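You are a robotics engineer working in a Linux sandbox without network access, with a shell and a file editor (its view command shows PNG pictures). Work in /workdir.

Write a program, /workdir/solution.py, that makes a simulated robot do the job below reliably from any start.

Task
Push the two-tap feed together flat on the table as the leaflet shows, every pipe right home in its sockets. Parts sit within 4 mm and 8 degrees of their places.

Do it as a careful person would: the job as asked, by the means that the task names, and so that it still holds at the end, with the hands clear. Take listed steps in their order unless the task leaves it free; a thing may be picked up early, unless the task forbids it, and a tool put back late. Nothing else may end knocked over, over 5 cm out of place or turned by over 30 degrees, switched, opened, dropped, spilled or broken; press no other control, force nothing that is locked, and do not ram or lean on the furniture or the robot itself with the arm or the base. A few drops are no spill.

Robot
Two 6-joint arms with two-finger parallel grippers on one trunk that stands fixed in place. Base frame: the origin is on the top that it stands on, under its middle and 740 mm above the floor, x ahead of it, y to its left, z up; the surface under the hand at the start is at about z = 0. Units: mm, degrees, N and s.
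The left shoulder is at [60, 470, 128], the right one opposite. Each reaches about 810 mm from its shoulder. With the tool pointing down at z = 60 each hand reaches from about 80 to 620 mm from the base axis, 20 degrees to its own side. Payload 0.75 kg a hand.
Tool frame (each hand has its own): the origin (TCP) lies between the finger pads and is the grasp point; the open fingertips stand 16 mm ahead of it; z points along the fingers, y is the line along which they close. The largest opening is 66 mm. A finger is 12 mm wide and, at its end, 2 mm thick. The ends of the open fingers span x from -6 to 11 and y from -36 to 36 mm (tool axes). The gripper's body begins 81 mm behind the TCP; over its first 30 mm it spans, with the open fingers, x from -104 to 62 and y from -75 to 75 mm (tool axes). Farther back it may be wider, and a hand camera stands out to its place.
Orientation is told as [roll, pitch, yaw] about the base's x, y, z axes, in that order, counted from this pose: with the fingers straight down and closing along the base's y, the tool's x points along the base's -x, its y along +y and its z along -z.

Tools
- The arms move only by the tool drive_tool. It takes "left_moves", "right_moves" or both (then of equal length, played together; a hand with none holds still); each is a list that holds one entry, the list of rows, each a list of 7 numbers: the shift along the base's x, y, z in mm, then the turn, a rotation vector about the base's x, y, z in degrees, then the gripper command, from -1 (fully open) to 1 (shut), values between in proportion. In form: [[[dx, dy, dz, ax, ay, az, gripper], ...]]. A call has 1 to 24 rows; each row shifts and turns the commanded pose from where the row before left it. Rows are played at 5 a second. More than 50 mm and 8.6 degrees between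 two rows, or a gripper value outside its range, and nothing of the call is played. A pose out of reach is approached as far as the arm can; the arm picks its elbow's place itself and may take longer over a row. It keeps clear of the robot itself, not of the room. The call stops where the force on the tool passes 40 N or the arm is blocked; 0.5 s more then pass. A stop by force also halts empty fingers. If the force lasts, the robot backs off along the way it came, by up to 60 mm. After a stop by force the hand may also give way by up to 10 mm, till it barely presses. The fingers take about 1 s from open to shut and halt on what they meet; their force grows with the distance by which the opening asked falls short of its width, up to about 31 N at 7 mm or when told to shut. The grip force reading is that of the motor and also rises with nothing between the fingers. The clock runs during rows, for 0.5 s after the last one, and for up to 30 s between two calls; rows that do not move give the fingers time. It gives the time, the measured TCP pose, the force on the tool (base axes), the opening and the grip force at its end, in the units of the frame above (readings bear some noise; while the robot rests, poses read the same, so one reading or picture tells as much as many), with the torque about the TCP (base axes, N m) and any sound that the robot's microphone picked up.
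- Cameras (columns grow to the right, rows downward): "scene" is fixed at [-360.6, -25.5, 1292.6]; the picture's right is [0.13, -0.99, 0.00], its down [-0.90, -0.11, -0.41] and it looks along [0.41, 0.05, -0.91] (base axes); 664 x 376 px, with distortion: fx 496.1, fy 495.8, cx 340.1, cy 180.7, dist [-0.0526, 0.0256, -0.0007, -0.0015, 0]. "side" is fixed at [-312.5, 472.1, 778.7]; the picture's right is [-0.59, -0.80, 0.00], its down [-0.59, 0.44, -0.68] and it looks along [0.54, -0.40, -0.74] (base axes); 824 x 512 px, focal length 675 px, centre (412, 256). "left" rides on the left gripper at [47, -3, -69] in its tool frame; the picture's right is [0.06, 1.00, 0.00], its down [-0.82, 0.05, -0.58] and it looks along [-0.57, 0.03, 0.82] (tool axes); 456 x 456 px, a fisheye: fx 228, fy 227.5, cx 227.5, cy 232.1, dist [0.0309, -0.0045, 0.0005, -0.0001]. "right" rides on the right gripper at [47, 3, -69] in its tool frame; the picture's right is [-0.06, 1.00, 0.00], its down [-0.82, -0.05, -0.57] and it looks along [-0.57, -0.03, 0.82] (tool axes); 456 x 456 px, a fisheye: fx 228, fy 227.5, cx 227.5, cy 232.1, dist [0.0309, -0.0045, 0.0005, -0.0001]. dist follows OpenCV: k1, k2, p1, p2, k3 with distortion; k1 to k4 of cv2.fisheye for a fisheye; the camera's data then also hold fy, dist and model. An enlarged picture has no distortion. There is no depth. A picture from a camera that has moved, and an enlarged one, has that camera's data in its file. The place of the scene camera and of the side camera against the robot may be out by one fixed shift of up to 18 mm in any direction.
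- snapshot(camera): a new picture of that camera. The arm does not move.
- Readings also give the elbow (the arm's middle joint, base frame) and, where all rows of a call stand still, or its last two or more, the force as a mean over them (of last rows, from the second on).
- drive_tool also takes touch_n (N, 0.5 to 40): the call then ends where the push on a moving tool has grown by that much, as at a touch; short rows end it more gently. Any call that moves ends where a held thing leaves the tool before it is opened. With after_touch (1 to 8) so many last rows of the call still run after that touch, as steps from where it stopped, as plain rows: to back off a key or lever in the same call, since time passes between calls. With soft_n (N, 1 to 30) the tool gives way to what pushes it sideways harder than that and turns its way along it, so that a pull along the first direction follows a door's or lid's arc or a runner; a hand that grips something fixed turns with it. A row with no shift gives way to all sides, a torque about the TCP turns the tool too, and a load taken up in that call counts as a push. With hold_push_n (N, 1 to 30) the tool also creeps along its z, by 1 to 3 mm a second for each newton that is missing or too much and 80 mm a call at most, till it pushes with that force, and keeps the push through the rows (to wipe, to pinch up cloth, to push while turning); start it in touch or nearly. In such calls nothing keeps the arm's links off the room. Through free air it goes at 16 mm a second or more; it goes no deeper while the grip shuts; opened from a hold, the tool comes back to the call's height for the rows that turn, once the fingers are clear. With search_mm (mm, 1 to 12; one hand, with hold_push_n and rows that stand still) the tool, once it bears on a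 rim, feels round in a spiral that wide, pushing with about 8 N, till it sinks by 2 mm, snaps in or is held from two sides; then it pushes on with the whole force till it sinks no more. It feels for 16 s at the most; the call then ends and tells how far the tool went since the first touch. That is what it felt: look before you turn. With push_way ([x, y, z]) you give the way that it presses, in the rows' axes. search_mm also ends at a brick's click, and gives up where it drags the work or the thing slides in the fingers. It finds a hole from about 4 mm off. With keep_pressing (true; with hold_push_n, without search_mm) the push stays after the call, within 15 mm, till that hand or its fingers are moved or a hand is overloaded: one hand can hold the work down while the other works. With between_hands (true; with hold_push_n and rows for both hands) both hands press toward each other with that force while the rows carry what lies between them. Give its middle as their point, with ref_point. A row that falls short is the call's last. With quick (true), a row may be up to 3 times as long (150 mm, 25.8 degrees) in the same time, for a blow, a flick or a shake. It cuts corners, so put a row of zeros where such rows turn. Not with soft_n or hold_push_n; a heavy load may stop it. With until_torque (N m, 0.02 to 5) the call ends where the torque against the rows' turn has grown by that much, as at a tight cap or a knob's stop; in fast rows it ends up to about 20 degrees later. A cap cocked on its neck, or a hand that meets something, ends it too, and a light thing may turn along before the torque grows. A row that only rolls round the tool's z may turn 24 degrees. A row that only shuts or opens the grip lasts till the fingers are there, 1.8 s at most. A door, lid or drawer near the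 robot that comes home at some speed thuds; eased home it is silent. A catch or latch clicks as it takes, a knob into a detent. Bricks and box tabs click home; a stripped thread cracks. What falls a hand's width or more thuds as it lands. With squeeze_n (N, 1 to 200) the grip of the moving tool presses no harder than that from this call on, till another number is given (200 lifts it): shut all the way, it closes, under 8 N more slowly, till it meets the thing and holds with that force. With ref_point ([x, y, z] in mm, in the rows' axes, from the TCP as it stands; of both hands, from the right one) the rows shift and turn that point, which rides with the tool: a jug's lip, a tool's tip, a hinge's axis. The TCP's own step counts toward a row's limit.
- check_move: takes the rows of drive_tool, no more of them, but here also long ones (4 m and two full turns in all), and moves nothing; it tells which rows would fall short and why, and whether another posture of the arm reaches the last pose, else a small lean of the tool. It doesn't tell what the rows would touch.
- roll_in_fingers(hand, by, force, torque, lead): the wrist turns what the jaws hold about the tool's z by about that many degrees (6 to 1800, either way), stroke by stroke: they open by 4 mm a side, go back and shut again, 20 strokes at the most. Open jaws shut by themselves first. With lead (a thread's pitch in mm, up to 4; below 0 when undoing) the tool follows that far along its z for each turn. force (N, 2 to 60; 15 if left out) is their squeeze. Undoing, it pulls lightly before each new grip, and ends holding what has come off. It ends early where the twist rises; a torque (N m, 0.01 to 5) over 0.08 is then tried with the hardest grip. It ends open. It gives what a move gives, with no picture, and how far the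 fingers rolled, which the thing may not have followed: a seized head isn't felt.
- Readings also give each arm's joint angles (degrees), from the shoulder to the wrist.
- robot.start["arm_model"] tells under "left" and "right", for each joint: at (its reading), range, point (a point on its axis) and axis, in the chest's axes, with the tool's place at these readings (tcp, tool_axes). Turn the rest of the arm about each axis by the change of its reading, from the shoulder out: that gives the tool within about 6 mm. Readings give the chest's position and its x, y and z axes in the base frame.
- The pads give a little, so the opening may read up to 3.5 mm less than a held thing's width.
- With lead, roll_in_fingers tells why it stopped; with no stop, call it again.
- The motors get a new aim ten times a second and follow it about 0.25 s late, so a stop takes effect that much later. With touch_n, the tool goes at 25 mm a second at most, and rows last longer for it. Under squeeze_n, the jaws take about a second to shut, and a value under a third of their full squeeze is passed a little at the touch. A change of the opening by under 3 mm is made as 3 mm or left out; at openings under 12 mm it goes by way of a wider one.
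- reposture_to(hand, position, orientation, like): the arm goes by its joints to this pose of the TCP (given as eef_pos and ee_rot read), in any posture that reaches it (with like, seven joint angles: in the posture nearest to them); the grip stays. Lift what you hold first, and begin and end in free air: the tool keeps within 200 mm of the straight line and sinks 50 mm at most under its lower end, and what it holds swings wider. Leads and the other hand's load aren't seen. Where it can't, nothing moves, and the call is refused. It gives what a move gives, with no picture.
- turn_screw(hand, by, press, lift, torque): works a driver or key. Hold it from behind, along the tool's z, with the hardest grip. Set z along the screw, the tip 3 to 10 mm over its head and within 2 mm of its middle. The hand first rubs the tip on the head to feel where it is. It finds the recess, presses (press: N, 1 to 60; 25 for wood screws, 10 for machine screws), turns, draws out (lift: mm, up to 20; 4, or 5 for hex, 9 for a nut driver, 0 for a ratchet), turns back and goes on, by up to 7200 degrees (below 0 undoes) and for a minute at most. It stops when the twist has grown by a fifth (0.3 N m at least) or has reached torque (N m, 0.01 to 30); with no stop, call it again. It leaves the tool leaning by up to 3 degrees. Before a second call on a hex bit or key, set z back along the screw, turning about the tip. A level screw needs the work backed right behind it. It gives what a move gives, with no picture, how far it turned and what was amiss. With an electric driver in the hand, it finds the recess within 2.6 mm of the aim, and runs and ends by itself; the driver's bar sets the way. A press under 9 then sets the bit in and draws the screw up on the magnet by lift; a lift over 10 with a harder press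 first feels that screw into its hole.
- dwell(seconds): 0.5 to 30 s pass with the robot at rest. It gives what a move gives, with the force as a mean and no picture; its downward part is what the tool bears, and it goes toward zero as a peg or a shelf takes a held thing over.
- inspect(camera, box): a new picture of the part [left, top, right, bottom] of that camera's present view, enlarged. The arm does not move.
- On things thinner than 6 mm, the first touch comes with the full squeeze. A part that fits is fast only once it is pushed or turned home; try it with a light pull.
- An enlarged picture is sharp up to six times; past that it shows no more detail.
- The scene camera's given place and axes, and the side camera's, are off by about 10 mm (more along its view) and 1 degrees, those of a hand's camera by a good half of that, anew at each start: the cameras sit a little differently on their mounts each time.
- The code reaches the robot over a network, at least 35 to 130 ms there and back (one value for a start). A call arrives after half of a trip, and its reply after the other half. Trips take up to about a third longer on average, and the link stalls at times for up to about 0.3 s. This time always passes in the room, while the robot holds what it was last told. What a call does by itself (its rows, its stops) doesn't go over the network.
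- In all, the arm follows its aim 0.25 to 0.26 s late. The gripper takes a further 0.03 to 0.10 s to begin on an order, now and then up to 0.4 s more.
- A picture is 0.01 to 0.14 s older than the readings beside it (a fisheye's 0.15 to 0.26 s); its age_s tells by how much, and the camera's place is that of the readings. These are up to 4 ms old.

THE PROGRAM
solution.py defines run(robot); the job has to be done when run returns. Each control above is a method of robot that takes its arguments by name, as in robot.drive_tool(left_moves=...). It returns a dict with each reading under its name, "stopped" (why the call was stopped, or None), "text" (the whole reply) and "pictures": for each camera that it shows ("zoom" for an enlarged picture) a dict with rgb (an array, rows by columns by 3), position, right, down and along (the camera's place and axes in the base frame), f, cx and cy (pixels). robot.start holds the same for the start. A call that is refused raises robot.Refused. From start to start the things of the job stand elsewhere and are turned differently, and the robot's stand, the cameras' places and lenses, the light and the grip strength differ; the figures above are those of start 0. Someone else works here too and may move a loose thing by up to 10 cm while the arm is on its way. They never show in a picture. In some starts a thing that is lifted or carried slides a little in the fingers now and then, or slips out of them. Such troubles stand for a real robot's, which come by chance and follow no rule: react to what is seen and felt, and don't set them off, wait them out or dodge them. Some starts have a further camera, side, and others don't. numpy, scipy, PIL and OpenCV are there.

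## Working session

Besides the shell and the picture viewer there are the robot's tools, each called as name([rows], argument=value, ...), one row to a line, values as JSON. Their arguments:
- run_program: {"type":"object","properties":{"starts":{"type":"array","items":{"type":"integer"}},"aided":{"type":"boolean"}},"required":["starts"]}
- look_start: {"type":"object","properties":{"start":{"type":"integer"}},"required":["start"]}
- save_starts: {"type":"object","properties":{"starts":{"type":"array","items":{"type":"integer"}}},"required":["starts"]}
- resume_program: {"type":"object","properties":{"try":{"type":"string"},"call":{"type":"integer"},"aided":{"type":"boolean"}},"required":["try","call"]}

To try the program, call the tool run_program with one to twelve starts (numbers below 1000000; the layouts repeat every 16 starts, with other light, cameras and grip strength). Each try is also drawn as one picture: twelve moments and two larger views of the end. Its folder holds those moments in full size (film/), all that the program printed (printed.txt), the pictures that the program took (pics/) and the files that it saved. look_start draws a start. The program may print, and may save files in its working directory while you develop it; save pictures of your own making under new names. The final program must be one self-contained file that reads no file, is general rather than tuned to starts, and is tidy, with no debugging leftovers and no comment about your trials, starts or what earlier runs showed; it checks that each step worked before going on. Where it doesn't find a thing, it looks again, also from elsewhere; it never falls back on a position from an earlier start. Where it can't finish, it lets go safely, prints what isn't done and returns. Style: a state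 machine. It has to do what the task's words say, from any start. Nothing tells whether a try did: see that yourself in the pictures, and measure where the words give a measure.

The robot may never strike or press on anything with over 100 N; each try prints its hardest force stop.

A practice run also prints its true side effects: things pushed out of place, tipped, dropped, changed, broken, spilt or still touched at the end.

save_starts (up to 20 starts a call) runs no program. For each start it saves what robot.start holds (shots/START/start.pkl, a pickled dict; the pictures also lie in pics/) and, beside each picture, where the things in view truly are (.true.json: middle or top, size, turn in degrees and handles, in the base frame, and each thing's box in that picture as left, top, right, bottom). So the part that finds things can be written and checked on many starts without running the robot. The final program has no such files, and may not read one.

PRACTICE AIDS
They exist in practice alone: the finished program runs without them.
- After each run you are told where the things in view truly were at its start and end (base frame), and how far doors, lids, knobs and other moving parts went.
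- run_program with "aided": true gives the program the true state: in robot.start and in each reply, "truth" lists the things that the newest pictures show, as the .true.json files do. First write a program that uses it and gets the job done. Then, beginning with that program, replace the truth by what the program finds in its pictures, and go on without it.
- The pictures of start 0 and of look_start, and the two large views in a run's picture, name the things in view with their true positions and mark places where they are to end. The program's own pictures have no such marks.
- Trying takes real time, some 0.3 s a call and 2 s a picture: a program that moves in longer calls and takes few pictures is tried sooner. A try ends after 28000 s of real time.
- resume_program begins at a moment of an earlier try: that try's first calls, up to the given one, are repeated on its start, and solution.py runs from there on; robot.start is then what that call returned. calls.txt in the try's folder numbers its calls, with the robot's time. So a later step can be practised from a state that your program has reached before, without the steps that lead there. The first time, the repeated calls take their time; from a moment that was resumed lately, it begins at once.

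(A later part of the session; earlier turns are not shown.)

run_program(starts=[6002,6003,6006,6008,6011,5212], aided=true)

```text
start 6002: the program ran to its end; ended at 1329 s after 852 calls; force stops 0; side effects: none; picture: runs/051_start6002/film.png
truly, at the start (base frame, mm): feed tee middle [109.0, 107.0, 16.0], turned 10.0 degrees; long pipe middle [243.0, 225.0, 13.0], turned -101.0 degrees; feed elbow middle [84.0, 199.0, 16.0], turned -171.0 degrees; short pipe middle [251.0, -153.0, 13.0], turned -98.0 degrees; brass-ended socket middle [153.0, -162.0, 16.0], turned -63.0 degrees; long pipe middle [271.0, 318.0, 13.0], turned -125.0 degrees; feed elbow middle [295.0, 121.0, 16.0], turned -144.0 degrees; short pipe middle [355.0, -244.0, 13.0], turned -117.0 degrees; brass-ended socket middle [91.0, -305.0, 16.0], turned -63.0 degrees; short pipe middle [42.0, -102.0, 13.0], turned -120.0 degrees; two-tap feed leaflet middle [524.0, -83.0, 133.0], turned -95.0 degrees
truly, at the end (base frame, mm): feed tee middle [157.0, -19.0, 16.0], turned -91.0 degrees; long pipe middle [141.0, -88.0, 16.0], turned 180.0 degrees; feed elbow middle [130.0, 102.0, 16.0], turned 179.0 degrees; short pipe middle [92.0, 118.0, 16.0], turned -90.0 degrees; brass-ended socket middle [57.0, 118.0, 16.0], turned 91.0 degrees; long pipe middle [144.0, 49.0, 16.0], turned -2.0 degrees; feed elbow middle [125.0, -140.0, 16.0], turned 89.0 degrees; short pipe middle [87.0, -155.0, 16.0], turned -92.0 degrees; brass-ended socket middle [52.0, -153.0, 16.0], turned 88.0 degrees; short pipe middle [196.0, -20.0, 16.0], turned 95.0 degrees; folding rule middle [538.0, 470.0, 17.0], turned -78.0 degrees; duct tape middle [538.0, -500.0, 24.0], turned -90.0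 degrees; two-tap feed leaflet middle [524.0, -83.0, 133.0], turned -95.0 degrees
Setback: the left short pipe does not go on
The feed is together.
END 1609s calls 848 setbacks 1 nudges 0 known 10 tee [142.3 -20. ] -91.3  le 0.7(-0.7,0.3,0.2) re 0.9(0.9,0.8,0.4) ls -0.1(0.9,0.4,1.2) rs -0.8(0.5,1.7,-0.4) bp -0.1(0.2,-0.1,-0.1)
TRUE tee-frame max 1.9 best-fit max 1.1 z (16.0, 16.0) | lp(0.2,1.3) lp(1.3,0.7) el(-0.0,1.9) el(1.0,1.1) sp(0.2,1.1) sp(1.2,0.9) sp(0.3,0.1) so(0.8,1.6) so(-0.2,1.4)

start 6003: the program ran to its end; ended at 1694 s after 963 calls; force stops 0; side effects: none; picture: runs/051_start6003/film.png
truly, at the start (base frame, mm): feed tee middle [250.0, -61.0, 16.0], turned 123.0 degrees; long pipe middle [231.0, 161.0, 13.0], turned -88.0 degrees; feed elbow middle [99.0, 310.0, 16.0], turned -152.0 degrees; short pipe middle [139.0, -323.0, 13.0], turned -65.0 degrees; brass-ended socket middle [106.0, -183.0, 16.0], turned -74.0 degrees; long pipe middle [245.0, 103.0, 13.0], turned -74.0 degrees; feed elbow middle [50.0, 170.0, 16.0], turned 53.0 degrees; short pipe middle [299.0, -287.0, 13.0], turned -121.0 degrees; brass-ended socket middle [204.0, -212.0, 16.0], turned -130.0 degrees; short pipe middle [8.0, -145.0, 13.0], turned 174.0 degrees; two-tap feed leaflet middle [521.0, 66.0, 133.0], turned -91.0 degrees; folding rule middle [538.0, 420.0, 17.0], turned -78.0 degrees
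truly, at the end (base frame, mm): feed tee middle [175.0, 1.0, 16.0], turned -84.0 degrees; long pipe middle [153.0, 67.0, 16.0], turned -174.0 degrees; feed elbow middle [155.0, -122.0, 16.0], turned 94.0 degrees; short pipe middle [119.0, -140.0, 16.0], turned 94.0 degrees; brass-ended socket middle [84.0, -143.0, 16.0], turned 94.0 degrees; long pipe middle [166.0, -69.0, 16.0], turned 5.0 degrees; feed elbow middle [132.0, 118.0, 16.0], turned -175.0 degrees; short pipe middle [214.0, 5.0, 16.0], turned 96.0 degrees; brass-ended socket middle [58.0, 128.0, 16.0], turned 95.0 degrees; short pipe middle [93.0, 131.0, 16.0], turned -141.0 degrees; folding rule middle [538.0, 420.0, 17.0], turned -78.0 degrees; duct tape middle [538.0, -550.0, 24.0], turned -90.0 degrees; two-tap feed leaflet middle [521.0, 66.0, 133.0], turned -91.0 degrees
Setback: a tee was not found
Setback: a tee was not found
The feed is together.
END 1605s calls 959 setbacks 2 nudges 7 known 10 tee [164.8  -3.2] -84.9  le 1.2(-1.2,-0.6,-0.1) re 0.7(0.7,-1.1,-1.2) ls 0.1(-2.1,-0.6,-0.6) rs 0.4(-1.5,-1.4,-1.2) bp 0.2(0.0,0.2,0.1)
TRUE tee-frame max 2.8 best-fit max 1.3 z (16.0, 16.0) | lp(0.1,0.5) lp(0.7,-0.8) el(-0.4,0.5) el(-0.3,-1.7) sp(-1.9,0.5) sp(-1.6,-1.9) sp(0.1,0.3) so(-2.5,0.9) so(-2.3,-1.6)

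start 6006: the program ran to its end; ended at 1209 s after 701 calls; force stops 0; side effects: none; picture: runs/051_start6006/film.png
truly, at the start (base frame, mm): feed tee middle [296.0, 55.0, 16.0], turned -78.0 degrees; long pipe middle [185.0, 73.0, 13.0], turned -117.0 degrees; feed elbow middle [118.0, 283.0, 16.0], turned 96.0 degrees; short pipe middle [279.0, -147.0, 13.0], turned -80.0 degrees; brass-ended socket middle [263.0, -202.0, 16.0], turned -102.0 degrees; long pipe middle [363.0, 181.0, 13.0], turned -84.0 degrees; feed elbow middle [25.0, 111.0, 16.0], turned -154.0 degrees; short pipe middle [189.0, -347.0, 13.0], turned -69.0 degrees; brass-ended socket middle [118.0, -218.0, 16.0], turned -84.0 degrees; short pipe middle [142.0, -107.0, 13.0], turned -161.0 degrees; two-tap feed leaflet middle [503.0, -101.0, 133.0], turned -80.0 degrees; folding rule middle [538.0, 420.0, 17.0], turned -78.0 degrees
truly, at the end (base frame, mm): feed tee middle [169.0, 0.0, 16.0], turned -92.0 degrees; long pipe middle [156.0, 70.0, 16.0], turned -3.0 degrees; feed elbow middle [144.0, 123.0, 16.0], turned 178.0 degrees; short pipe middle [208.0, -1.0, 16.0], turned -92.0 degrees; brass-ended socket middle [71.0, 141.0, 16.0], turned 88.0 degrees; long pipe middle [152.0, -67.0, 16.0], turned 179.0 degrees; feed elbow middle [135.0, -120.0, 16.0], turned 88.0 degrees; short pipe middle [97.0, -133.0, 16.0], turned 87.0 degrees; brass-ended socket middle [61.0, -132.0, 16.0], turned 88.0 degrees; short pipe middle [107.0, 140.0, 16.0], turned -11.0 degrees; folding rule middle [538.0, 420.0, 17.0], turned -78.0 degrees; two-tap feed leaflet middle [503.0, -101.0, 133.0], turned -80.0 degrees; duct tape middle [538.0, -550.0, 24.0], turned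 -90.0 degrees
The feed is together.
END 1255s calls 697 setbacks 0 nudges 2 known 10 tee [151.4   0.9] -92.0  le 0.7(-0.7,1.5,-0.4) re 0.5(0.5,1.4,0.3) ls -0.0(-1.1,1.5,-0.2) rs 0.2(0.5,1.1,0.0) bp 0.2(0.1,0.2,-0.0)
TRUE tee-frame max 2.4 best-fit max 1.4 z (16.0, 16.0) | lp(-1.5,0.1) lp(-0.4,0.8) el(-1.6,1.7) el(0.6,1.2) sp(-1.8,1.7) sp(-0.6,1.2) sp(-0.4,0.1) so(-1.5,1.1) so(-0.3,0.7)

start 6008: the program ran to its end; ended at 1336 s after 757 calls; force stops 0; side effects: none; picture: runs/051_start6008/film.png
truly, at the start (base frame, mm): feed tee middle [131.0, -14.0, 16.0], turned 142.0 degrees; long pipe middle [11.0, -218.0, 13.0], turned 83.0 degrees; feed elbow middle [148.0, -207.0, 16.0], turned -45.0 degrees; short pipe middle [-85.0, 117.0, 13.0], turned 109.0 degrees; brass-ended socket middle [10.0, 115.0, 16.0], turned 51.0 degrees; long pipe middle [46.0, -304.0, 13.0], turned 95.0 degrees; feed elbow middle [253.0, -285.0, 16.0], turned 169.0 degrees; short pipe middle [12.0, 325.0, 13.0], turned 103.0 degrees; brass-ended socket middle [147.0, 145.0, 16.0], turned 84.0 degrees; short pipe middle [227.0, 104.0, 13.0], turned 62.0 degrees
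truly, at the end (base frame, mm): feed tee middle [157.0, -8.0, 16.0], turned -86.0 degrees; long pipe middle [137.0, 59.0, 16.0], turned -177.0 degrees; feed elbow middle [119.0, 111.0, 16.0], turned -177.0 degrees; short pipe middle [197.0, -5.0, 16.0], turned 94.0 degrees; brass-ended socket middle [62.0, -151.0, 16.0], turned 93.0 degrees; long pipe middle [147.0, -78.0, 16.0], turned -176.0 degrees; feed elbow middle [136.0, -132.0, 16.0], turned 93.0 degrees; short pipe middle [80.0, 124.0, 16.0], turned 94.0 degrees; brass-ended socket middle [44.0, 122.0, 16.0], turned 93.0 degrees; short pipe middle [98.0, -149.0, 16.0], turned -27.0 degrees
The feed is together.
END 1379s calls 753 setbacks 0 nudges 2 known 10 tee [144.1  -8.4] -86.3  le 0.5(-0.5,0.4,-0.4) re 1.4(1.4,-0.4,-0.7) ls 1.0(-1.2,-0.6,-0.6) rs 1.3(-0.3,-1.6,-1.0) bp 0.3(0.1,0.3,-0.1)
TRUE tee-frame max 2.2 best-fit max 2.2 z (16.0, 16.0) | lp(-0.2,0.2) lp(1.1,0.6) el(-0.9,1.4) el(1.7,1.4) sp(-1.0,0.9) sp(0.5,-0.2) sp(-0.2,1.2) so(-1.6,0.3) so(0.0,-0.7)

start 6011: the program ran to its end; ended at 1220 s after 731 calls; force stops 1, the hardest at 40 N; side effects: none; picture: runs/051_start6011/film.png
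truly, at the start (base frame, mm): feed tee middle [258.0, -97.0, 16.0], turned -165.0 degrees; long pipe middle [304.0, 65.0, 13.0], turned -70.0 degrees; feed elbow middle [118.0, 185.0, 16.0], turned 72.0 degrees; short pipe middle [335.0, -178.0, 13.0], turned -73.0 degrees; brass-ended socket middle [217.0, -184.0, 16.0], turned -106.0 degrees; long pipe middle [227.0, 133.0, 13.0], turned -87.0 degrees; feed elbow middle [151.0, 54.0, 16.0], turned -168.0 degrees; short pipe middle [242.0, -361.0, 13.0], turned -77.0 degrees; brass-ended socket middle [85.0, -228.0, 16.0], turned -98.0 degrees; short pipe middle [4.0, -121.0, 13.0], turned 178.0 degrees; two-tap feed leaflet middle [514.0, -25.0, 133.0], turned -84.0 degrees
truly, at the end (base frame, mm): feed tee middle [179.0, -1.0, 16.0], turned -91.0 degrees; long pipe middle [163.0, -69.0, 16.0], turned 0.0 degrees; feed elbow middle [151.0, 121.0, 16.0], turned 179.0 degrees; short pipe middle [219.0, -1.0, 16.0], turned -91.0 degrees; brass-ended socket middle [78.0, 136.0, 16.0], turned 90.0 degrees; long pipe middle [165.0, 68.0, 16.0], turned 178.0 degrees; feed elbow middle [147.0, -122.0, 16.0], turned 89.0 degrees; short pipe middle [110.0, -136.0, 16.0], turned 88.0 degrees; brass-ended socket middle [74.0, -135.0, 16.0], turned 88.0 degrees; short pipe middle [113.0, 137.0, 16.0], turned 0.0 degrees; folding rule middle [538.0, 420.0, 17.0], turned -78.0 degrees; duct tape middle [538.0, -550.0, 24.0], turned -90.0 degrees; two-tap feed leaflet middle [514.0, -25.0, 133.0], turned -84.0 degrees
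Setback: a move was cut short: stopped in row 5 (right hand): the force on the tool passed its limit at 40 N (the readings are from after the stop); the commanded pose is now the measured one
The feed is together.
END 1302s calls 727 setbacks 1 nudges 0 known 10 tee [165.7  -1.6] -90.7  le 0.5(-0.5,0.7,-0.0) re 0.8(0.8,0.8,-0.1) ls -0.2(-0.0,0.9,0.5) rs -0.1(-0.1,1.0,-0.8) bp 0.9(0.1,0.9,-0.1)
TRUE tee-frame max 1.9 best-fit max 1.2 z (16.0, 16.0) | lp(-0.7,0.3) lp(0.3,0.7) el(-1.0,0.9) el(1.0,1.1) sp(-0.8,0.1) sp(0.2,1.9) sp(-0.7,1.1) so(0.8,0.6) so(-0.2,1.4)

start 5212: the program ran to its end; ended at 1337 s after 770 calls; force stops 0; side effects: none; picture: runs/051_start5212/film.png
truly, at the start (base frame, mm): feed tee middle [150.0, -104.0, 16.0], turned 147.0 degrees; long pipe middle [235.0, 142.0, 13.0], turned -90.0 degrees; feed elbow middle [361.0, 308.0, 16.0], turned 72.0 degrees; short pipe middle [281.0, -277.0, 13.0], turned -101.0 degrees; brass-ended socket middle [180.0, -237.0, 16.0], turned -59.0 degrees; long pipe middle [270.0, 214.0, 13.0], turned -100.0 degrees; feed elbow middle [237.0, 18.0, 16.0], turned 39.0 degrees; short pipe middle [213.0, -392.0, 13.0], turned -82.0 degrees; brass-ended socket middle [268.0, -212.0, 16.0], turned -63.0 degrees; short pipe middle [-3.0, -172.0, 13.0], turned -157.0 degrees; two-tap feed leaflet middle [476.0, -49.0, 133.0], turned -93.0 degrees; folding rule middle [538.0, 420.0, 17.0], turned -78.0 degrees; duct tape middle [538.0, -550.0, 24.0], turned -90.0 degrees
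truly, at the end (base frame, mm): feed tee middle [181.0, 2.0, 16.0], turned -89.0 degrees; long pipe middle [166.0, -67.0, 16.0], turned -179.0 degrees; feed elbow middle [151.0, 123.0, 16.0], turned -180.0 degrees; short pipe middle [221.0, 2.0, 16.0], turned -89.0 degrees; brass-ended socket middle [78.0, -135.0, 16.0], turned 91.0 degrees; long pipe middle [166.0, 70.0, 16.0], turned 179.0 degrees; feed elbow middle [151.0, -119.0, 16.0], turned 90.0 degrees; short pipe middle [114.0, -135.0, 16.0], turned 90.0 degrees; brass-ended socket middle [78.0, 137.0, 16.0], turned 91.0 degrees; short pipe middle [113.0, 138.0, 16.0], turned -88.0 degrees; folding rule middle [538.0, 420.0, 17.0], turned -78.0 degrees; two-tap feed leaflet middle [476.0, -49.0, 133.0], turned -93.0 degrees; duct tape middle [538.0, -550.0, 24.0], turned -90.0 degrees
The feed is together.
END 1449s calls 766 setbacks 0 nudges 3 known 10 tee [164.7  -0.3] -89.7  le 0.8(-0.8,1.4,-0.4) re 0.4(0.4,0.2,0.0) ls -0.3(-0.8,1.7,-0.1) rs 0.1(0.7,0.1,0.3) bp 0.7(0.1,0.7,-0.0)
TRUE tee-frame max 3.5 best-fit max 1.0 z (16.0, 16.0) | lp(-0.3,1.7) lp(0.7,-0.7) el(-1.0,3.1) el(-0.0,-1.1) sp(-1.2,2.9) sp(-0.2,-0.9) sp(0.7,1.1) so(-0.8,3.4) so(-0.8,-1.4)
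```

```bash
cd /workdir; cat src/show.sh; grep -n "Setback" runs/051_start6003/log.txt runs/051_start6011/log.txt runs/051_start6002/log.txt; grep '^\[' runs/051_start6003/log.txt | head -30 | cut -c1-170
```

```text
#!/bin/bash
# show.sh run from to [m]: log lines between two call numbers (m: with moves)
python - "$@" <<'P'
import sys,re
run,a,b=sys.argv[1],int(sys.argv[2]),int(sys.argv[3]); m=len(sys.argv)>4; k=0
for l in open(f'/workdir/runs/{run}/log.txt'):
    g=re.match(r'\[(\d+)\]|\s+(?:look|move) (\d+)',l)
    if g: k=int(g.group(1) or g.group(2))
    if a<=k<=b and (m or 'move' not in l[:10]): print(re.sub(r'\s+',' ',l).replace('[ ','[').replace(' known 10','').strip()[:200])
P
runs/051_start6003/log.txt:101:Setback: a tee was not found
runs/051_start6003/log.txt:162:Setback: a tee was not found
runs/051_start6011/log.txt:252:Setback: a move was cut short: stopped in row 5 (right hand): the force on the tool passed its limit at 40 N (the readings are from after the stop); the commanded pose is now the measured one
runs/051_start6002/log.txt:427:Setback: the left short pipe does not go on
[0] DECIDE     (0s) 
[0] CALIBRATE     (0s) 
[26] DECIDE     (47s) 
[26] SURVEY     (47s) 
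[52] DECIDE     (82s) 
[52] SEARCH     (82s) 
[110] RECOVER     (159s) 
[110] DECIDE     (159s) 
[110] SEARCH     (159s) 
[168] RECOVER     (245s) 
[168] DECIDE     (245s) 
[168] SEARCH     (245s) 
[205] DECIDE     (297s) 
[205] CLEAR tee tee left  (298s) 
[205] CARRY tee elbow right  (298s) 
[219] DECIDE tee elbow right  (316s) 
[219] CARRY tee tee left  (316s) 
[237] DECIDE tee tee left  (339s) 
[237] SEARCH tee tee left  (339s) 
[239] DECIDE tee tee left  (341s) 
[239] CLEAR tee tee right  (341s) 
[239] CARRY tee elbow right  (341s) 
[254] DECIDE tee elbow right  (360s) 
[254] CARRY tee tee right  (360s) 
[267] DECIDE tee tee right  (374s) 
[267] CLEAR left long pipe long pipe left  (374s) 
[267] CARRY left long pipe long pipe left  (374s) 
[285] DECIDE left long pipe long pipe left  (398s) tee [170.3   1. ] -89.6 
[285] FETCH left long pipe long pipe left  (398s) 
[295] HOLD left long pipe long pipe left  (412s) 
```

```bash
cd /workdir; n=$(grep -n "Setback" runs/051_start6011/log.txt | head -1 | cut -d: -f1); sed -n "$((n-32)),$((n+12))p" runs/051_start6011/log.txt | cut -c1-200
```

```text
[283] FETCH right elbow elbow right  (413s) 
     move 286 l n=1 miss [-4.   4.9  2.   1.4 -2.9  0.2] F [ 0.7 -1.1  2.7]
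     move 289 r n=1 miss [ 1.8 -8.9 -5.  -1.4  2.6 -0.3] F [-0.1  3.2 -0.9]
   look 290 r seen 61/0.88 err [ 2.4 -1.8 -0. ] known 10
     move 291 r n=1 miss [-0.2 -1.1  0.9 -0.   0.1 -0. ] F [ 0.3  1.1 -0.1]
     move 292 r n=1 miss [ 0.4 -0.5 -0.3  0.   0.  -0.1] F [-0.2  1.1 -0.3]
     move 296 r n=3 miss [-0.3 -3.2  1.9 -0.9 -1.1 -0.7] F [ 1.6  1.3 -0.8]
   look 297 r seen 31/0.91 depth -33.4 off [ 1.   0.  62.6] turn [-0.5 -0.   0.2] z 15.1 par 69/0.81 known 10
[297] HOLD right elbow elbow right  (435s) 
     move 298 l n=1 miss [ 8.1  8.1 -5.4  1.3 -0.7  2.1] F [ 0.1  1.3 -0.6]
   look 299 l seen 0/0.00 depth -32.7 off [ 0.1 -0.  62.7] turn [-0.4 -0.   0.1] z 15.3 par 23/0.79 known 10
     move 300 l n=1 miss [ 3.   0.9 -0.1  0.3 -0.4  0.3] F [-1.1  1.7  0.5]
     move 301 l n=1 miss [ 3.5  1.1 -1.5  0.  -0.5  0.3] F [-0.9  0.9  0.2]
     move 302 l n=1 miss [-1.3 -0.2 -0.2 -0.1  0.1 -0.5] F [-0.5  0.4 -0.6]
   look 305 r+l seen 32/0.94 depth -30.8 off [ 1.5 -0.3 63.7] turn [-0.3 -0.   0.2] z 14.8 par 95/0.97 known 10
     move 306 l n=1 miss [ 3.1  0.3 -1.8  0.2 -0.3  0.7] F [ 1.  -2.8 -2.7]
     move 307 l n=1 miss [-1.6  0.3 -0.1 -0.2 -0.1 -0.4] F [ 0.2 -0.9 -1.7]
   look 309 r+l seen 30/0.91 depth -29.9 off [ 4.4 -0.4 60. ] turn [ 0.  -0.   0.4] z 18.8 par 94/0.95 known 10
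     move 310 l n=1 miss [ 1.   0.4 -0.7  0.3  0.1  0.3] F [ 1.3 -2.6 -1.3]
     move 311 l n=1 miss [ 0.3 -0.4  0.4 -0.1 -0.2  0. ] F [-0.1 -0.6 -2.3]
   look 313 r+l seen 31/0.94 depth -28.3 off [ 6.1 -0.5 57.5] turn [ 0.5 -0.   0.9] z 21.6 par 95/0.95 known 10
     move 314 r n=1 miss [ 0.4 -2.9  0.2 -0.5 -0.5 -0.3] F [-0.5 -1.1 -1.8]
[314] LINE_UP right elbow elbow right  (459s) 
   look 316 r+l seen 11/0.35 depth -15.9 off [ 0.7 -0.   1.2] turn [-0.8  0.  -0.4] z 20.5 par 79/0.92 known 10
     move 317 r n=1 miss [ 1.4  3.1  0.5  0.4 -0.3  0.2] F [ 0.7 -0.3 -0.7]
     move 318 r n=1 miss [ 0.4 -0.4  0.5  0.  -0.1 -0.1] F [ 0.9  0.1 -1.2]
   look 320 r+l seen 19/0.61 depth -4.9 off [ 0.7 -0.   0.6] turn [-0.   0.  -0.1] z 20.4 par 79/0.83 known 10
[320] ENTER right elbow elbow right  (467s) 
     move 321 r n=1 miss [ 0.1 -1.2 -0.7 -0.2  0.  -0.1] F [-0.3 -2.5 -0.2]
     move 322 r n=1 miss [ 0.7  1.3  0.8  0.3 -0.1  0.2] F [-0.6 -0.3 -1.3]
   look 325 r+l seen 14/0.78 depth 4.4 off [ 0.7  0.  -2.6] turn [-0.1  0.  -0.6] z 20.4 par 71/0.92 known 10
[325] SLIDE_ON right elbow elbow right  (480s) 
Setback: a move was cut short: stopped in row 5 (right hand): the force on the tool passed its limit at 40 N (the readings are from after the stop); the commanded pose is now the measured one
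[329] RECOVER right elbow elbow right  (498s) 
     move 330 r n=1 miss [-0.2  3.5  1.6  1.8 -0.2  0.1] F [0.8 0.3 0.7]
     move 331 r n=1 miss [-0.1 -0.3  0.4 -0.1 -0.2  0.2] F [-0.1  1.2  0.4]
[334] LAY_DOWN right elbow elbow right  (511s) 
     move 335 l n=1 miss [-0.3  0.9  5.2 -0.5 -0.6  0.1] F [-1.   0.2  0.1]
     move 337 r n=3 miss [ 1.  -1.6 -0.6 -2.   0.6  0.1] F [ 0.1  1.2 -0.7]
   look 338 r seen 21/0.84 err [ 0.9 -1.4 -2.9] known 10
     move 339 r n=1 miss [ 1.1  2.7  3.8  0.4 -0.3 -0.1] F [0.5 1.5 0.3]
     move 340 r n=1 miss [-1.2 -1.  -0.  -0.1  0.3 -0.2] F [-1.  -1.5  2.4]
   look 343 r seen 49/0.68 err [ 1.8 -2.2 -0. ] known 10
[343] DECIDE right elbow elbow right  (524s) tee [153.2  -4.9] -89.3  rlp 10.1(10.1,-0.2,-0.3) le 4.0(-4.0,-0.6,0.3)
[343] CLEAR right elbow elbow right  (524s) 
```

```bash
cd /workdir; src/show.sh 051_start6003 26 60; echo ...; src/show.sh 051_start6003 160 270; ls runs/051_start6003/ov | head -60 | tr '\n' ' '
```

```text
[26] DECIDE (47s)
[26] SURVEY (47s)
look 28 l known 2
look 30 r known 5
look 32 l known 6
look 34 r known 7
look 37 l known 8
look 40 r known 8
look 42 l known 8
look 44 r known 8
look 46 l known 8
look 48 r known 9
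look 50 l known 9
look 52 r known 9
[52] DECIDE (82s)
[52] SEARCH (82s)
look 55 r known 9
look 58 l known 9
look 60 l known 9
...
look 161 l known 9
look 163 l known 9
look 166 r known 9
look 168 r known 9
Setback: a tee was not found
[168] RECOVER (245s)
[168] DECIDE (245s)
[168] SEARCH (245s)
look 170 r known 9
look 173 l known 9
look 176 r known 9
look 178 r known 9
look 181 l known 9
look 184 r known 9
look 186 r known 9
look 189 l known 9
look 191 l known 9
look 193 l known 9
look 196 r known 9
look 198 r known 9
look 201 l known 9
look 203 l known 9
look 205 l known 9
[205] DECIDE (297s)
[205] CLEAR tee tee left (298s)
[205] CARRY tee elbow right (298s)
look 208 r seen 74/0.61 err [213.5 -204. -0. ]
look 214 r seen 41/0.60 err [227.6 -229.7 67.3]
look 219 r seen 86/0.72 err [227.4 -227. -0. ]
[219] DECIDE tee elbow right (316s)
[219] CARRY tee tee left (316s)
look 224 l seen 48/0.36 err [-166.9 407.2 0. ]
look 232 l seen 55/0.50 err [-109. 94.7 50.9]
look 237 l known 9
[237] DECIDE tee tee left (339s)
[237] SEARCH tee tee left (339s)
look 239 l seen 122/0.90 err [3.1 -1.5 0. ]
[239] DECIDE tee tee left (341s)
[239] CLEAR tee tee right (341s)
[239] CARRY tee elbow right (341s)
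look 243 r seen 84/0.72 err [3.9 -0.9 0. ]
look 249 r seen 46/0.69 err [4.8 -2.3 -0.4]
look 254 r seen 97/0.81 err [4.3 -2.2 -0. ]
[254] DECIDE tee elbow right (360s)
[254] CARRY tee tee right (360s)
look 256 r seen 139/0.86 err [3.5 -2.4 -0. ]
look 262 r seen 87/0.80 err [3.9 -1.8 1.3]
look 267 r seen 138/0.86 err [3.5 -2.2 0. ]
[267] DECIDE tee tee right (374s)
[267] CLEAR left long pipe long pipe left (374s)
[267] CARRY left long pipe long pipe left (374s)
0027_left.jpg 0029_right.jpg 0031_left.jpg 0033_right.jpg 0036_left.jpg 0039_right.jpg 0041_left.jpg 0043_right.jpg 0045_left.jpg 0047_right.jpg 0049_left.jpg 0051_right.jpg 0054_right.jpg 0057_left.jpg 0059_left.jpg 0061_left.jpg 0064_right.jpg 0066_right.jpg 0069_left.jpg 0072_right.jpg 0074_right.jpg 0077_left.jpg 0080_right.jpg 0083_left.jpg 0085_left.jpg 0087_left.jpg 0090_right.jpg 0092_right.jpg 0095_left.jpg 0098_right.jpg 0100_right.jpg 0103_left.jpg 0106_right.jpg 0109_left.jpg 0112_right.jpg 0114_right.jpg 0117_left.jpg 0120_left.jpg 0122_left.jpg 0125_right.jpg 0128_left.jpg 0131_right.jpg 0134_left.jpg 0137_right.jpg 0139_right.jpg 0141_right.jpg 0144_left.jpg 0146_left.jpg 0149_right.jpg 0152_left.jpg 0155_right.jpg 0157_right.jpg 0160_left.jpg 0162_left.jpg 0165_right.jpg 0167_right.jpg 0169_right.jpg 0172_left.jpg 0175_right.jpg 0177_right.jpg 
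```

```bash
cd /workdir; cat parts/60_map.py
```

```text
# ---------------------------------------------------------------- what is known of the table

SEARCH = ((8, False), (5, False), (2.5, False), (1.2, True), (0.7, True))
WIDE_SEARCH = ((18, False), (14, False), (10, False), *SEARCH)
SLIDE_SPREAD = (3, 0, 2, 0, 3, 0)
ARM_SPREAD = (1.2, 0.5, 0.5, 2.5, 2, 2.5, 5, 2.5, 1.5, 0.6, 0.6, 0.4)


def twist_about(point):
    """Turns a shift and a turn about `point` into the same motion about the base's origin."""
    return np.block([[np.eye(3), np.radians(np.cross(np.eye(3), point))], [np.zeros((3, 3)), np.eye(3)]])


def levers(points, directions):
    """How far points move along their directions for each unit of a motion about the base's origin."""
    return np.c_[directions, np.radians(np.cross(points, directions))]


class Part:
    """One part. `local` is its pose on the table, or in the hand of the arm that holds it; None if unknown."""

    def __init__(self, shape, index):
        self.shape, self.slots = shape, slice(24 + 6 * index, 30 + 6 * index)
        self.local, self.arm, self.fitted = None, None, False
        self.seen, self.agreement, self.last_place = 0, 0.0, None

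    @property
    def T(self):
        return self.arm.tool @ self.local if self.arm else self.local

    @property
    def balls(self):
        return placed(self.T, self.shape.balls)

    @property
    def loose(self):
        return self.local is not None and not self.arm and not self.fitted

    @property
    def standing(self):
        return self.loose and abs(self.T[2, 0]) > 0.7


class Joint:
    """A port of a part that goes into, or over, a port of a part that is already in the feed."""

    def __init__(self, part, port, parent, parent_port):
        self.part, self.port, self.parent, self.parent_port = part, port, parent, parent_port

    @property
    def home(self):
        return self.part.shape.depths[self.port] + self.parent.shape.depths[self.parent_port]

    def frames(self):
        return self.part.T @ self.part.shape.ports[self.port], self.parent.T @ self.parent.shape.ports[self.parent_port]

    def state(self):
        """Depth, then the part's sideways offset and its turn against the parent's port (base axes)."""
        own, other = self.frames()
        axis, offset = (own if self.parent.shape.is_pipe else other)[:3, 0], own[:3, 3] - other[:3, 3]
        return (offset @ unit(own[:3, 0] - other[:3, 0]), offset - (offset @ axis) * axis,
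                np.degrees(np.cross(own[:3, 0], other[:3, 0])))


class Map:
    """The parts' poses and the arms' errors, estimated together from the hand cameras' pictures."""

    def __init__(self, arms):
        self.arms, self.joints, self.leaflet = arms, [], None
        shapes = [shape for shape, count in KIT.items() for _ in range(count)]
        self.parts = [Part(shape, index) for index, shape in enumerate(shapes)]
        self.covariance = np.diag(np.square(ARM_SPREAD * 2 + (1.0,) * 6 * len(shapes)))
        self.jumps, self.stir = np.zeros(len(self.covariance)), 0.0

    @property
    def known(self):
        return [part for part in self.parts if part.local is not None]

    @property
    def lost(self):
        return [part for part in self.parts if part.local is None]

    def blur(self, item, spread):
        self.covariance[item.slots, item.slots] += np.diag(np.square(spread))

    def reset(self, part, local, spread):
        part.local = local
        self.covariance[part.slots], self.covariance[:, part.slots] = 0, 0
        self.blur(part, spread)

    def lay(self, part, T, spread=15.0):
        """Notes that a part lies flat on the table at about T."""
        height = FITTING_RADIUS if part.fitted else part.shape.radius
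        part.arm, part.last_place = None, T[:3, 3]
        self.stir += 1.5 * part.fitted
        self.reset(part, flat(*T[:2, 3], height, heading(T[:3, 0])), [spread, spread, 0.1, 0.1, 0.1, spread])

    def attach(self, part, arm):
        """Notes that the fingers have shut on a part, which centres it between them."""
        local = inverse(arm.tool) @ part.T
        legs = [local @ port for port in part.shape.ports]
        leg = min(legs, key=lambda port: abs(port[1, 3]) + 20 * abs(port[1, 0]) + 0.1 * length(port[:3, 3]))
        axis = leg[:3, 0]
        contact = leg[:3, 3] + axis * (([PAD_X, 0, 7] - leg[:3, 3]) @ axis)
        turn = rot(np.degrees(np.cross(axis, unit(axis * [1, 0, 1]))))
        local = frame(contact * [1, 0, 1], turn) @ frame(-contact) @ local
        part.arm, arm.held = arm, part
        self.stir += 1.0 * part.fitted
        self.reset(part, local, [1.0, 1.0, 1.0, 1.0, 1.0, 1.0])

    def detach(self, arm):
        """Notes that the fingers no longer hold their part, and returns it."""
        part, arm.held = arm.held, None
        midway = (part.last_place + part.T[:3, 3]) / 2
        self.lay(part, part.T, 3.0)
        part.last_place = midway
        return part

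    def join(self, joint):
        self.joints.append(joint)
        joint.part.fitted = joint.parent.fitted = True

    def lose(self, part):
        """Forgets where a part is, and that it was in the feed."""
        part.local, self.joints = None, [joint for joint in self.joints if joint.part is not part]
        for other in self.parts:
            other.fitted = any(other in (joint.part, joint.parent) for joint in self.joints)

    def bears(self, part):
        return any(joint.parent is part for joint in self.joints)

    def hidden(self, eye, rays):
        """Which rays meet the robot itself or the leaflet."""
        met = self.leaflet.meets(eye, rays) if self.leaflet else np.zeros(len(rays), bool)
        for arm in self.arms:
            met |= meets_fingers(eye, rays, arm.tool, arm.opening)
            if length(apply(arm.tool, arm.mount[:3, 3]) - eye) > 20:
                met |= meets_balls(eye, rays, arm.balls()[2 * len(FINGER_BALLS) - 1:])
        return met | meets_balls(eye, rays, MAST_BALLS[:12]) | meets_balls(eye, rays, COLUMN_BALLS)

    @staticmethod
    def neighbours(part, poses):
        return [(other.shape, T) for other, T in poses.items()
                if other is not part and length(T[:3, 3] - poses[part][:3, 3]) < 150]

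    def edges(self, picture, part, poses):
        return picture.edges(part.shape, poses[part], self.neighbours(part, poses), self.hidden)

    def in_view(self, picture, poses):
        margin = 60 * picture.focal[0] / picture.eye[2]
        return [part for part, T in poses.items() if length(T[:3, 3] - picture.eye) < 2.5 * picture.eye[2] + 60
                and np.all(np.abs(picture.project(T[:3, 3]) - np.array(picture.light.shape[::-1]) / 2)
                           < np.array(picture.light.shape[::-1]) / 2 + margin)]

    def align(self, pictures, start):
        """A first estimate of the arms' errors: those with which the pictures agree on where the parts lie."""
        for picture in pictures:
            picture.update_pose()
        sightings = [(picture, shape, picture.project(T[:3, 3]))
                     for picture in pictures for _, shape, T in picture.strangers([])]
        pairs = [(i, j) for (i, first), (j, second) in itertools.combinations(enumerate(sightings), 2)
                 if first[0] is not second[0] and first[1] is second[1]]

        def misses(errors):
            for arm in self.arms:
                arm.errors = errors[arm.slots]
            for picture in pictures:
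                picture.update_pose()
            spots = [picture.on_plane(pixel, shape.radius)[:2] for picture, shape, pixel in sightings]
            return np.reshape([spots[i] - spots[j] for i, j in pairs], (-1, 2))

        errors, prior = np.concatenate([arm.errors for arm in self.arms]), np.diag(1 / np.square(ARM_SPREAD * 2))
        for reach in np.geomspace(start, 6, 10):
            J = np.transpose([(misses(errors + step) - misses(errors)).ravel() / 0.1 for step in 0.1 * np.eye(24)])
            miss = misses(errors)
            weighted = J.T * np.repeat(1 / (1 + (length(miss) / reach) ** 2) ** 2, 2) / (3 + reach / 4) ** 2
            self.covariance[:24, :24] = np.linalg.inv(prior + weighted @ J)
            errors = errors - self.covariance[:24, :24] @ (weighted @ miss.ravel() + prior @ errors)
        misses(errors)

    def observe(self, pictures, search):
        """Brings the map up to date with new pictures."""
        self.let_time_pass()
        newcomers = [part for picture in pictures for part in self.reconcile(picture)]
        self.adjust(pictures, search)
        if self.find_slides(pictures):
            self.adjust(pictures, search)
        for part in self.known:
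            part.last_place = part.T[:3, 3]
        for picture in pictures:
            self.forget_absent(picture, newcomers)
        for joint in self.joints:
            if joint.state()[0] < 2 and not joint.part.arm and not self.bears(joint.part):
                self.lose(joint.part)

    def seek_lost(self, picture):
        """Finds lost parts that touch something else or stand on end, the bigger kinds first."""
        for part in self.lost:
            score, T = picture.seek(part.shape, [(other.shape, other.T) for other in self.known])
            if score > 0.76:
                self.reset(part, T, [5, 5, 0.1, 0.1, 0.1, 5])
                self.adjust([picture], SEARCH)
                if part.seen < 50 or part.agreement < 0.5:
                    self.lose(part)

    def seek_in(self, picture, joint, poses):
        """Finds a lost part if it sits in a joint, at about one of the given poses."""
        part, others = joint.part, [(other.shape, other.T) for other in self.known]

        def merit(T):
            count, inside, outside = picture.support(picture.edges(part.shape, T, others, self.hidden))
            return (count > 35) * inside * outside

        T = max(poses, key=merit)
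        if merit(T) > 0.7:
            self.reset(part, T, [3, 3, 1, 1, 1, 2])
            self.join(joint)
            if joint.parent.shape.is_pipe:
                self.blur(joint.parent, [10, 10, 1, 1, 1, 1])
            self.adjust([picture], SEARCH)
            if part.seen < 30 or part.agreement < 0.5:
                self.lose(part)

    def forget_absent(self, picture, newcomers):
        """Loses the parts that a near picture does not show where the map has them."""
        poses = {part: part.T for part in self.known}
        for part in self.in_view(picture, poses):
            if part.arm or self.bears(part) or length(part.T[:3, 3] - picture.eye) > 1.7 * picture.eye[2]:
                continue
            inside = picture.support(self.edges(picture, part, poses), 10 if part.fitted else 4)[1]
            needed = 0.25 if part.fitted or part.standing else 0.55
            if inside < needed or part in newcomers and part.agreement < 0.4:
                self.lose(part)

    def find_slides(self, pictures):
        """Edges say little of how far a straight part has slid in the fingers or out of its joint; labels do."""
        poses, shifts, found = {part: part.T for part in self.known}, np.arange(-30, 31, 2), False
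        for part, T in poses.items():
            if (part.shape.is_pipe or part.shape is SOCKET) and not part.loose and not self.bears(part):
                slid = [T @ frame(shift * EX) for shift in shifts]
                scores = np.zeros(len(shifts)) + sum(
                    picture.likeness(part.shape, slid, self.neighbours(part, poses)) for picture in pictures
                    if length(T[:3, 3] - picture.eye) < 1.5 * picture.eye[2] + 20)
                scores -= 0.4 * np.abs(shifts)
                if scores.max() > scores[shifts == 0] + 2.5:
                    part.local, found = part.local @ frame(shifts[scores.argmax()] * EX), True
                    self.blur(part, [3, 3, 1, 1, 1, 1])
        return found

    def let_time_pass(self):
        stir, self.stir = self.stir, 0.4
        for arm in self.arms:
            moved = difference(arm.tool, arm.last_seen)
            if arm.held and arm.held.fitted:
                stir += length(arm.held.T[:3, 3] - arm.held.last_place)
            travel = min(length(moved[:3]) + 2 * length(moved[3:]), 100) + (15 if arm.held else 0)
            self.blur(arm, [0] * 6 + [0.1 + 0.008 * travel] * 3 + [0.02 + 0.002 * travel] * 3)
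            arm.last_seen = arm.tool
        for part in self.known:
            self.blur(part, [0.2, 0.2, 0, 0, 0, 0.2] if part.loose else
                      [0.5, 0.1, 0.3, 0.1, 0.4, 0.1] if part.arm else [stir] * 3 + [0.3 + 0.3 * stir] * 3)

    def reconcile(self, picture):
        """Finds loose parts that are not where the map has them; returns those that it has entered anew."""
        poses = {part: part.T for part in self.known}
        sure = [part for part in self.known if part.standing or not part.loose]
        for part in self.in_view(picture, poses):
            count, inside, outside = picture.support(self.edges(picture, part, poses))
            if part.loose and count and min(inside, outside) > 0.9:
                sure.append(part)
        newcomers = []
        for _, shape, T in picture.strangers([(part.shape, poses[part]) for part in sure]):
            rivals = [part for part in self.parts if part.shape is shape and part not in sure]
            distances = [45 if part.local is None else length(part.T[:3, 3] - T[:3, 3]) for part in rivals]
            if min(distances, default=np.inf) > 150:
                continue
            part = rivals[int(np.argmin(distances))]
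            sure.append(part)
            for other in self.known:
                if other not in sure and gaps(other.balls, placed(T, shape.balls)).min() < -18:
                    self.lose(other)
            if part.local is not None:
                if shape.is_pipe and T[:3, 0] @ part.T[:3, 0] < 0:
                    T = T @ flat(0, 0, 0, 180)
                jump = difference(T, part.T)
                J = levers(np.tile(T[:3, 3], (2, 1)), np.eye(3)[:2]) @ (self.motion(part) - self.motion(picture.arm))
                if abs(jump[5]) < 15 and length(jump[:3]) < 4 + 3 * np.sqrt(np.trace(J @ self.covariance @ J.T)):
                    part.local = T
                    self.jumps[part.slots] += jump
                    continue
            self.lay(part, T)
            newcomers.append(part)
        return newcomers

    def motion(self, item):
        """How an arm's hand or a part moves, about the base's origin, with each of the unknowns."""
        J = np.zeros((6, len(self.covariance)))
        if isinstance(item, Arm):
            tool = item.tool
            steps = [difference(item.tool_at(item.joints, item.errors + step), tool) for step in 0.1 * np.eye(12)]
            J[:, item.slots] = twist_about(tool[:3, 3]) @ np.transpose(steps) / 0.1
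        elif item.arm:
            J += self.motion(item.arm)
            J[:, item.slots] = twist_about(item.T[:3, 3]) @ np.kron(np.eye(2), item.arm.tool[:3, :3])
        else:
            J[:, item.slots] = twist_about(item.T[:3, 3])
        return J

    def ties(self, motions):
        """Weighted equations for what is known without looking: joints are coaxial, the feed lies flat."""
        equations = [np.zeros((0, len(self.covariance) + 1))]
        for joint in self.joints:
            depth, offset, turn = joint.state()
            own, other = joint.frames()
            port = own if joint.part.shape.is_pipe else other
            axes = own[:3, :3].T
            rows = np.vstack([levers(np.tile(port[:3, 3], (3, 1)), axes), np.c_[np.zeros((2, 3)), axes[1:]]])
            wanted = np.r_[joint.home - depth, -axes[1:] @ offset, -axes[1:] @ turn]
            equations.append(np.c_[rows @ (motions[joint.part] - motions[joint.parent]), wanted]
                             / np.array([[0.8 if depth > joint.home else 8], [0.5], [0.5], [1.2], [1.2]]))
        lifted = any(arm.held and arm.held.fitted for arm in self.arms)
        for part in self.known:
            if part.fitted and not lifted:
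                ends = apply(part.T, [port[:3, 3] for port in part.shape.ports] + [np.zeros(3)])
                rows = levers(ends, np.tile(EZ, (len(ends), 1))) @ motions[part]
                equations.append(np.c_[rows, FITTING_RADIUS - ends[:, 2]] / (2.0 if part.shape.is_pipe else 0.4))
            if part.fitted and len(part.shape.ports) < 3 and part.shape is not ELBOW and not part.arm:
                equations.append(np.r_[np.r_[np.zeros(3), part.T[:3, 0]] @ motions[part], 0][None])
        return np.vstack(equations)

    def adjust(self, pictures, search):
        """Moves parts and hands till the parts' outlines lie on the edges in the pictures."""
        size, prior = len(self.covariance), np.linalg.inv(self.covariance)
        away, self.jumps = self.jumps, np.zeros(size)
        for reach, sharp in [(0, False)] * bool(self.joints) + list(search):
            motions = {item: self.motion(item) for item in self.arms + self.known}
            poses, blocks = {part: part.T for part in self.known}, []
            for picture in pictures if reach else ():
                picture.update_pose()
                for part in self.in_view(picture, poses):
                    edges = self.edges(picture, part, poses)
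                    if len(edges["point"]) >= 8:
                        J = levers(edges["point"], edges["normal"]) @ (motions[part] - motions[picture.arm])
                        blocks.append((part, J, edges["scale"], *picture.offsets(edges, reach, sharp)))
            ties = self.ties(motions)
            base, pull = prior + ties[:, :-1].T @ ties[:, :-1], ties[:, :-1].T @ ties[:, -1] - prior @ away
            step, biases = np.zeros(size), [0.0] * len(blocks)
            for lenience in (4, 2, 1, 1):
                H, g, fits = base.copy(), pull.copy(), []
                for index, (part, J, scale, offsets, clear) in enumerate(blocks):
                    noise = np.hypot(0.5 / scale, 0.1) if sharp else np.hypot(1 / scale, 0.5)
                    allowed = np.maximum(0.7 * noise, reach * (0.15 if sharp else 0.3))
                    miss = (offsets - J @ step - biases[index]) / allowed
                    weights = clear / (1 + (miss / lenience) ** 2) ** 2 / (2 * noise) ** 2
                    shared = weights / (weights.sum() + (0.4 * noise.mean()) ** -2)
                    biases[index] = shared @ (offsets - J @ step)
                    weighted = (J - shared @ J).T * weights
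                    H, g = H + weighted @ J, g + weighted @ offsets
                    fits.append((part, (np.abs(miss) < 2) & (clear > 0.15)))
                step = np.linalg.solve(H, g)
            away += step
            for arm in self.arms:
                arm.errors = arm.errors + step[arm.slots]
            for part in self.known:
                part.local = stepped(part.local, step[part.slots])
        self.covariance = np.linalg.inv(H)
        for picture in pictures:
            picture.update_pose()
        for part in self.parts:
            good = np.concatenate([[]] + [good for other, good in fits if other is part])
            part.seen, part.agreement = good.sum(), good.sum() / max(len(good), 1)
```

```bash
cd /workdir; python - <<'P'
import cv2,numpy as np
fs=['0029_right','0033_right','0039_right','0043_right','0047_right','0207_right']
ims=[cv2.resize(cv2.imread(f'runs/051_start6003/ov/{f}.jpg'),(600,600)) for f in fs]
for i,f in zip(ims,fs): cv2.putText(i,f,(5,20),0,.6,(0,255,255),2)
cv2.imwrite('tmp/v1.png',np.vstack([np.hstack(ims[:3]),np.hstack(ims[3:])]))
P
```

```text
(no output)
```

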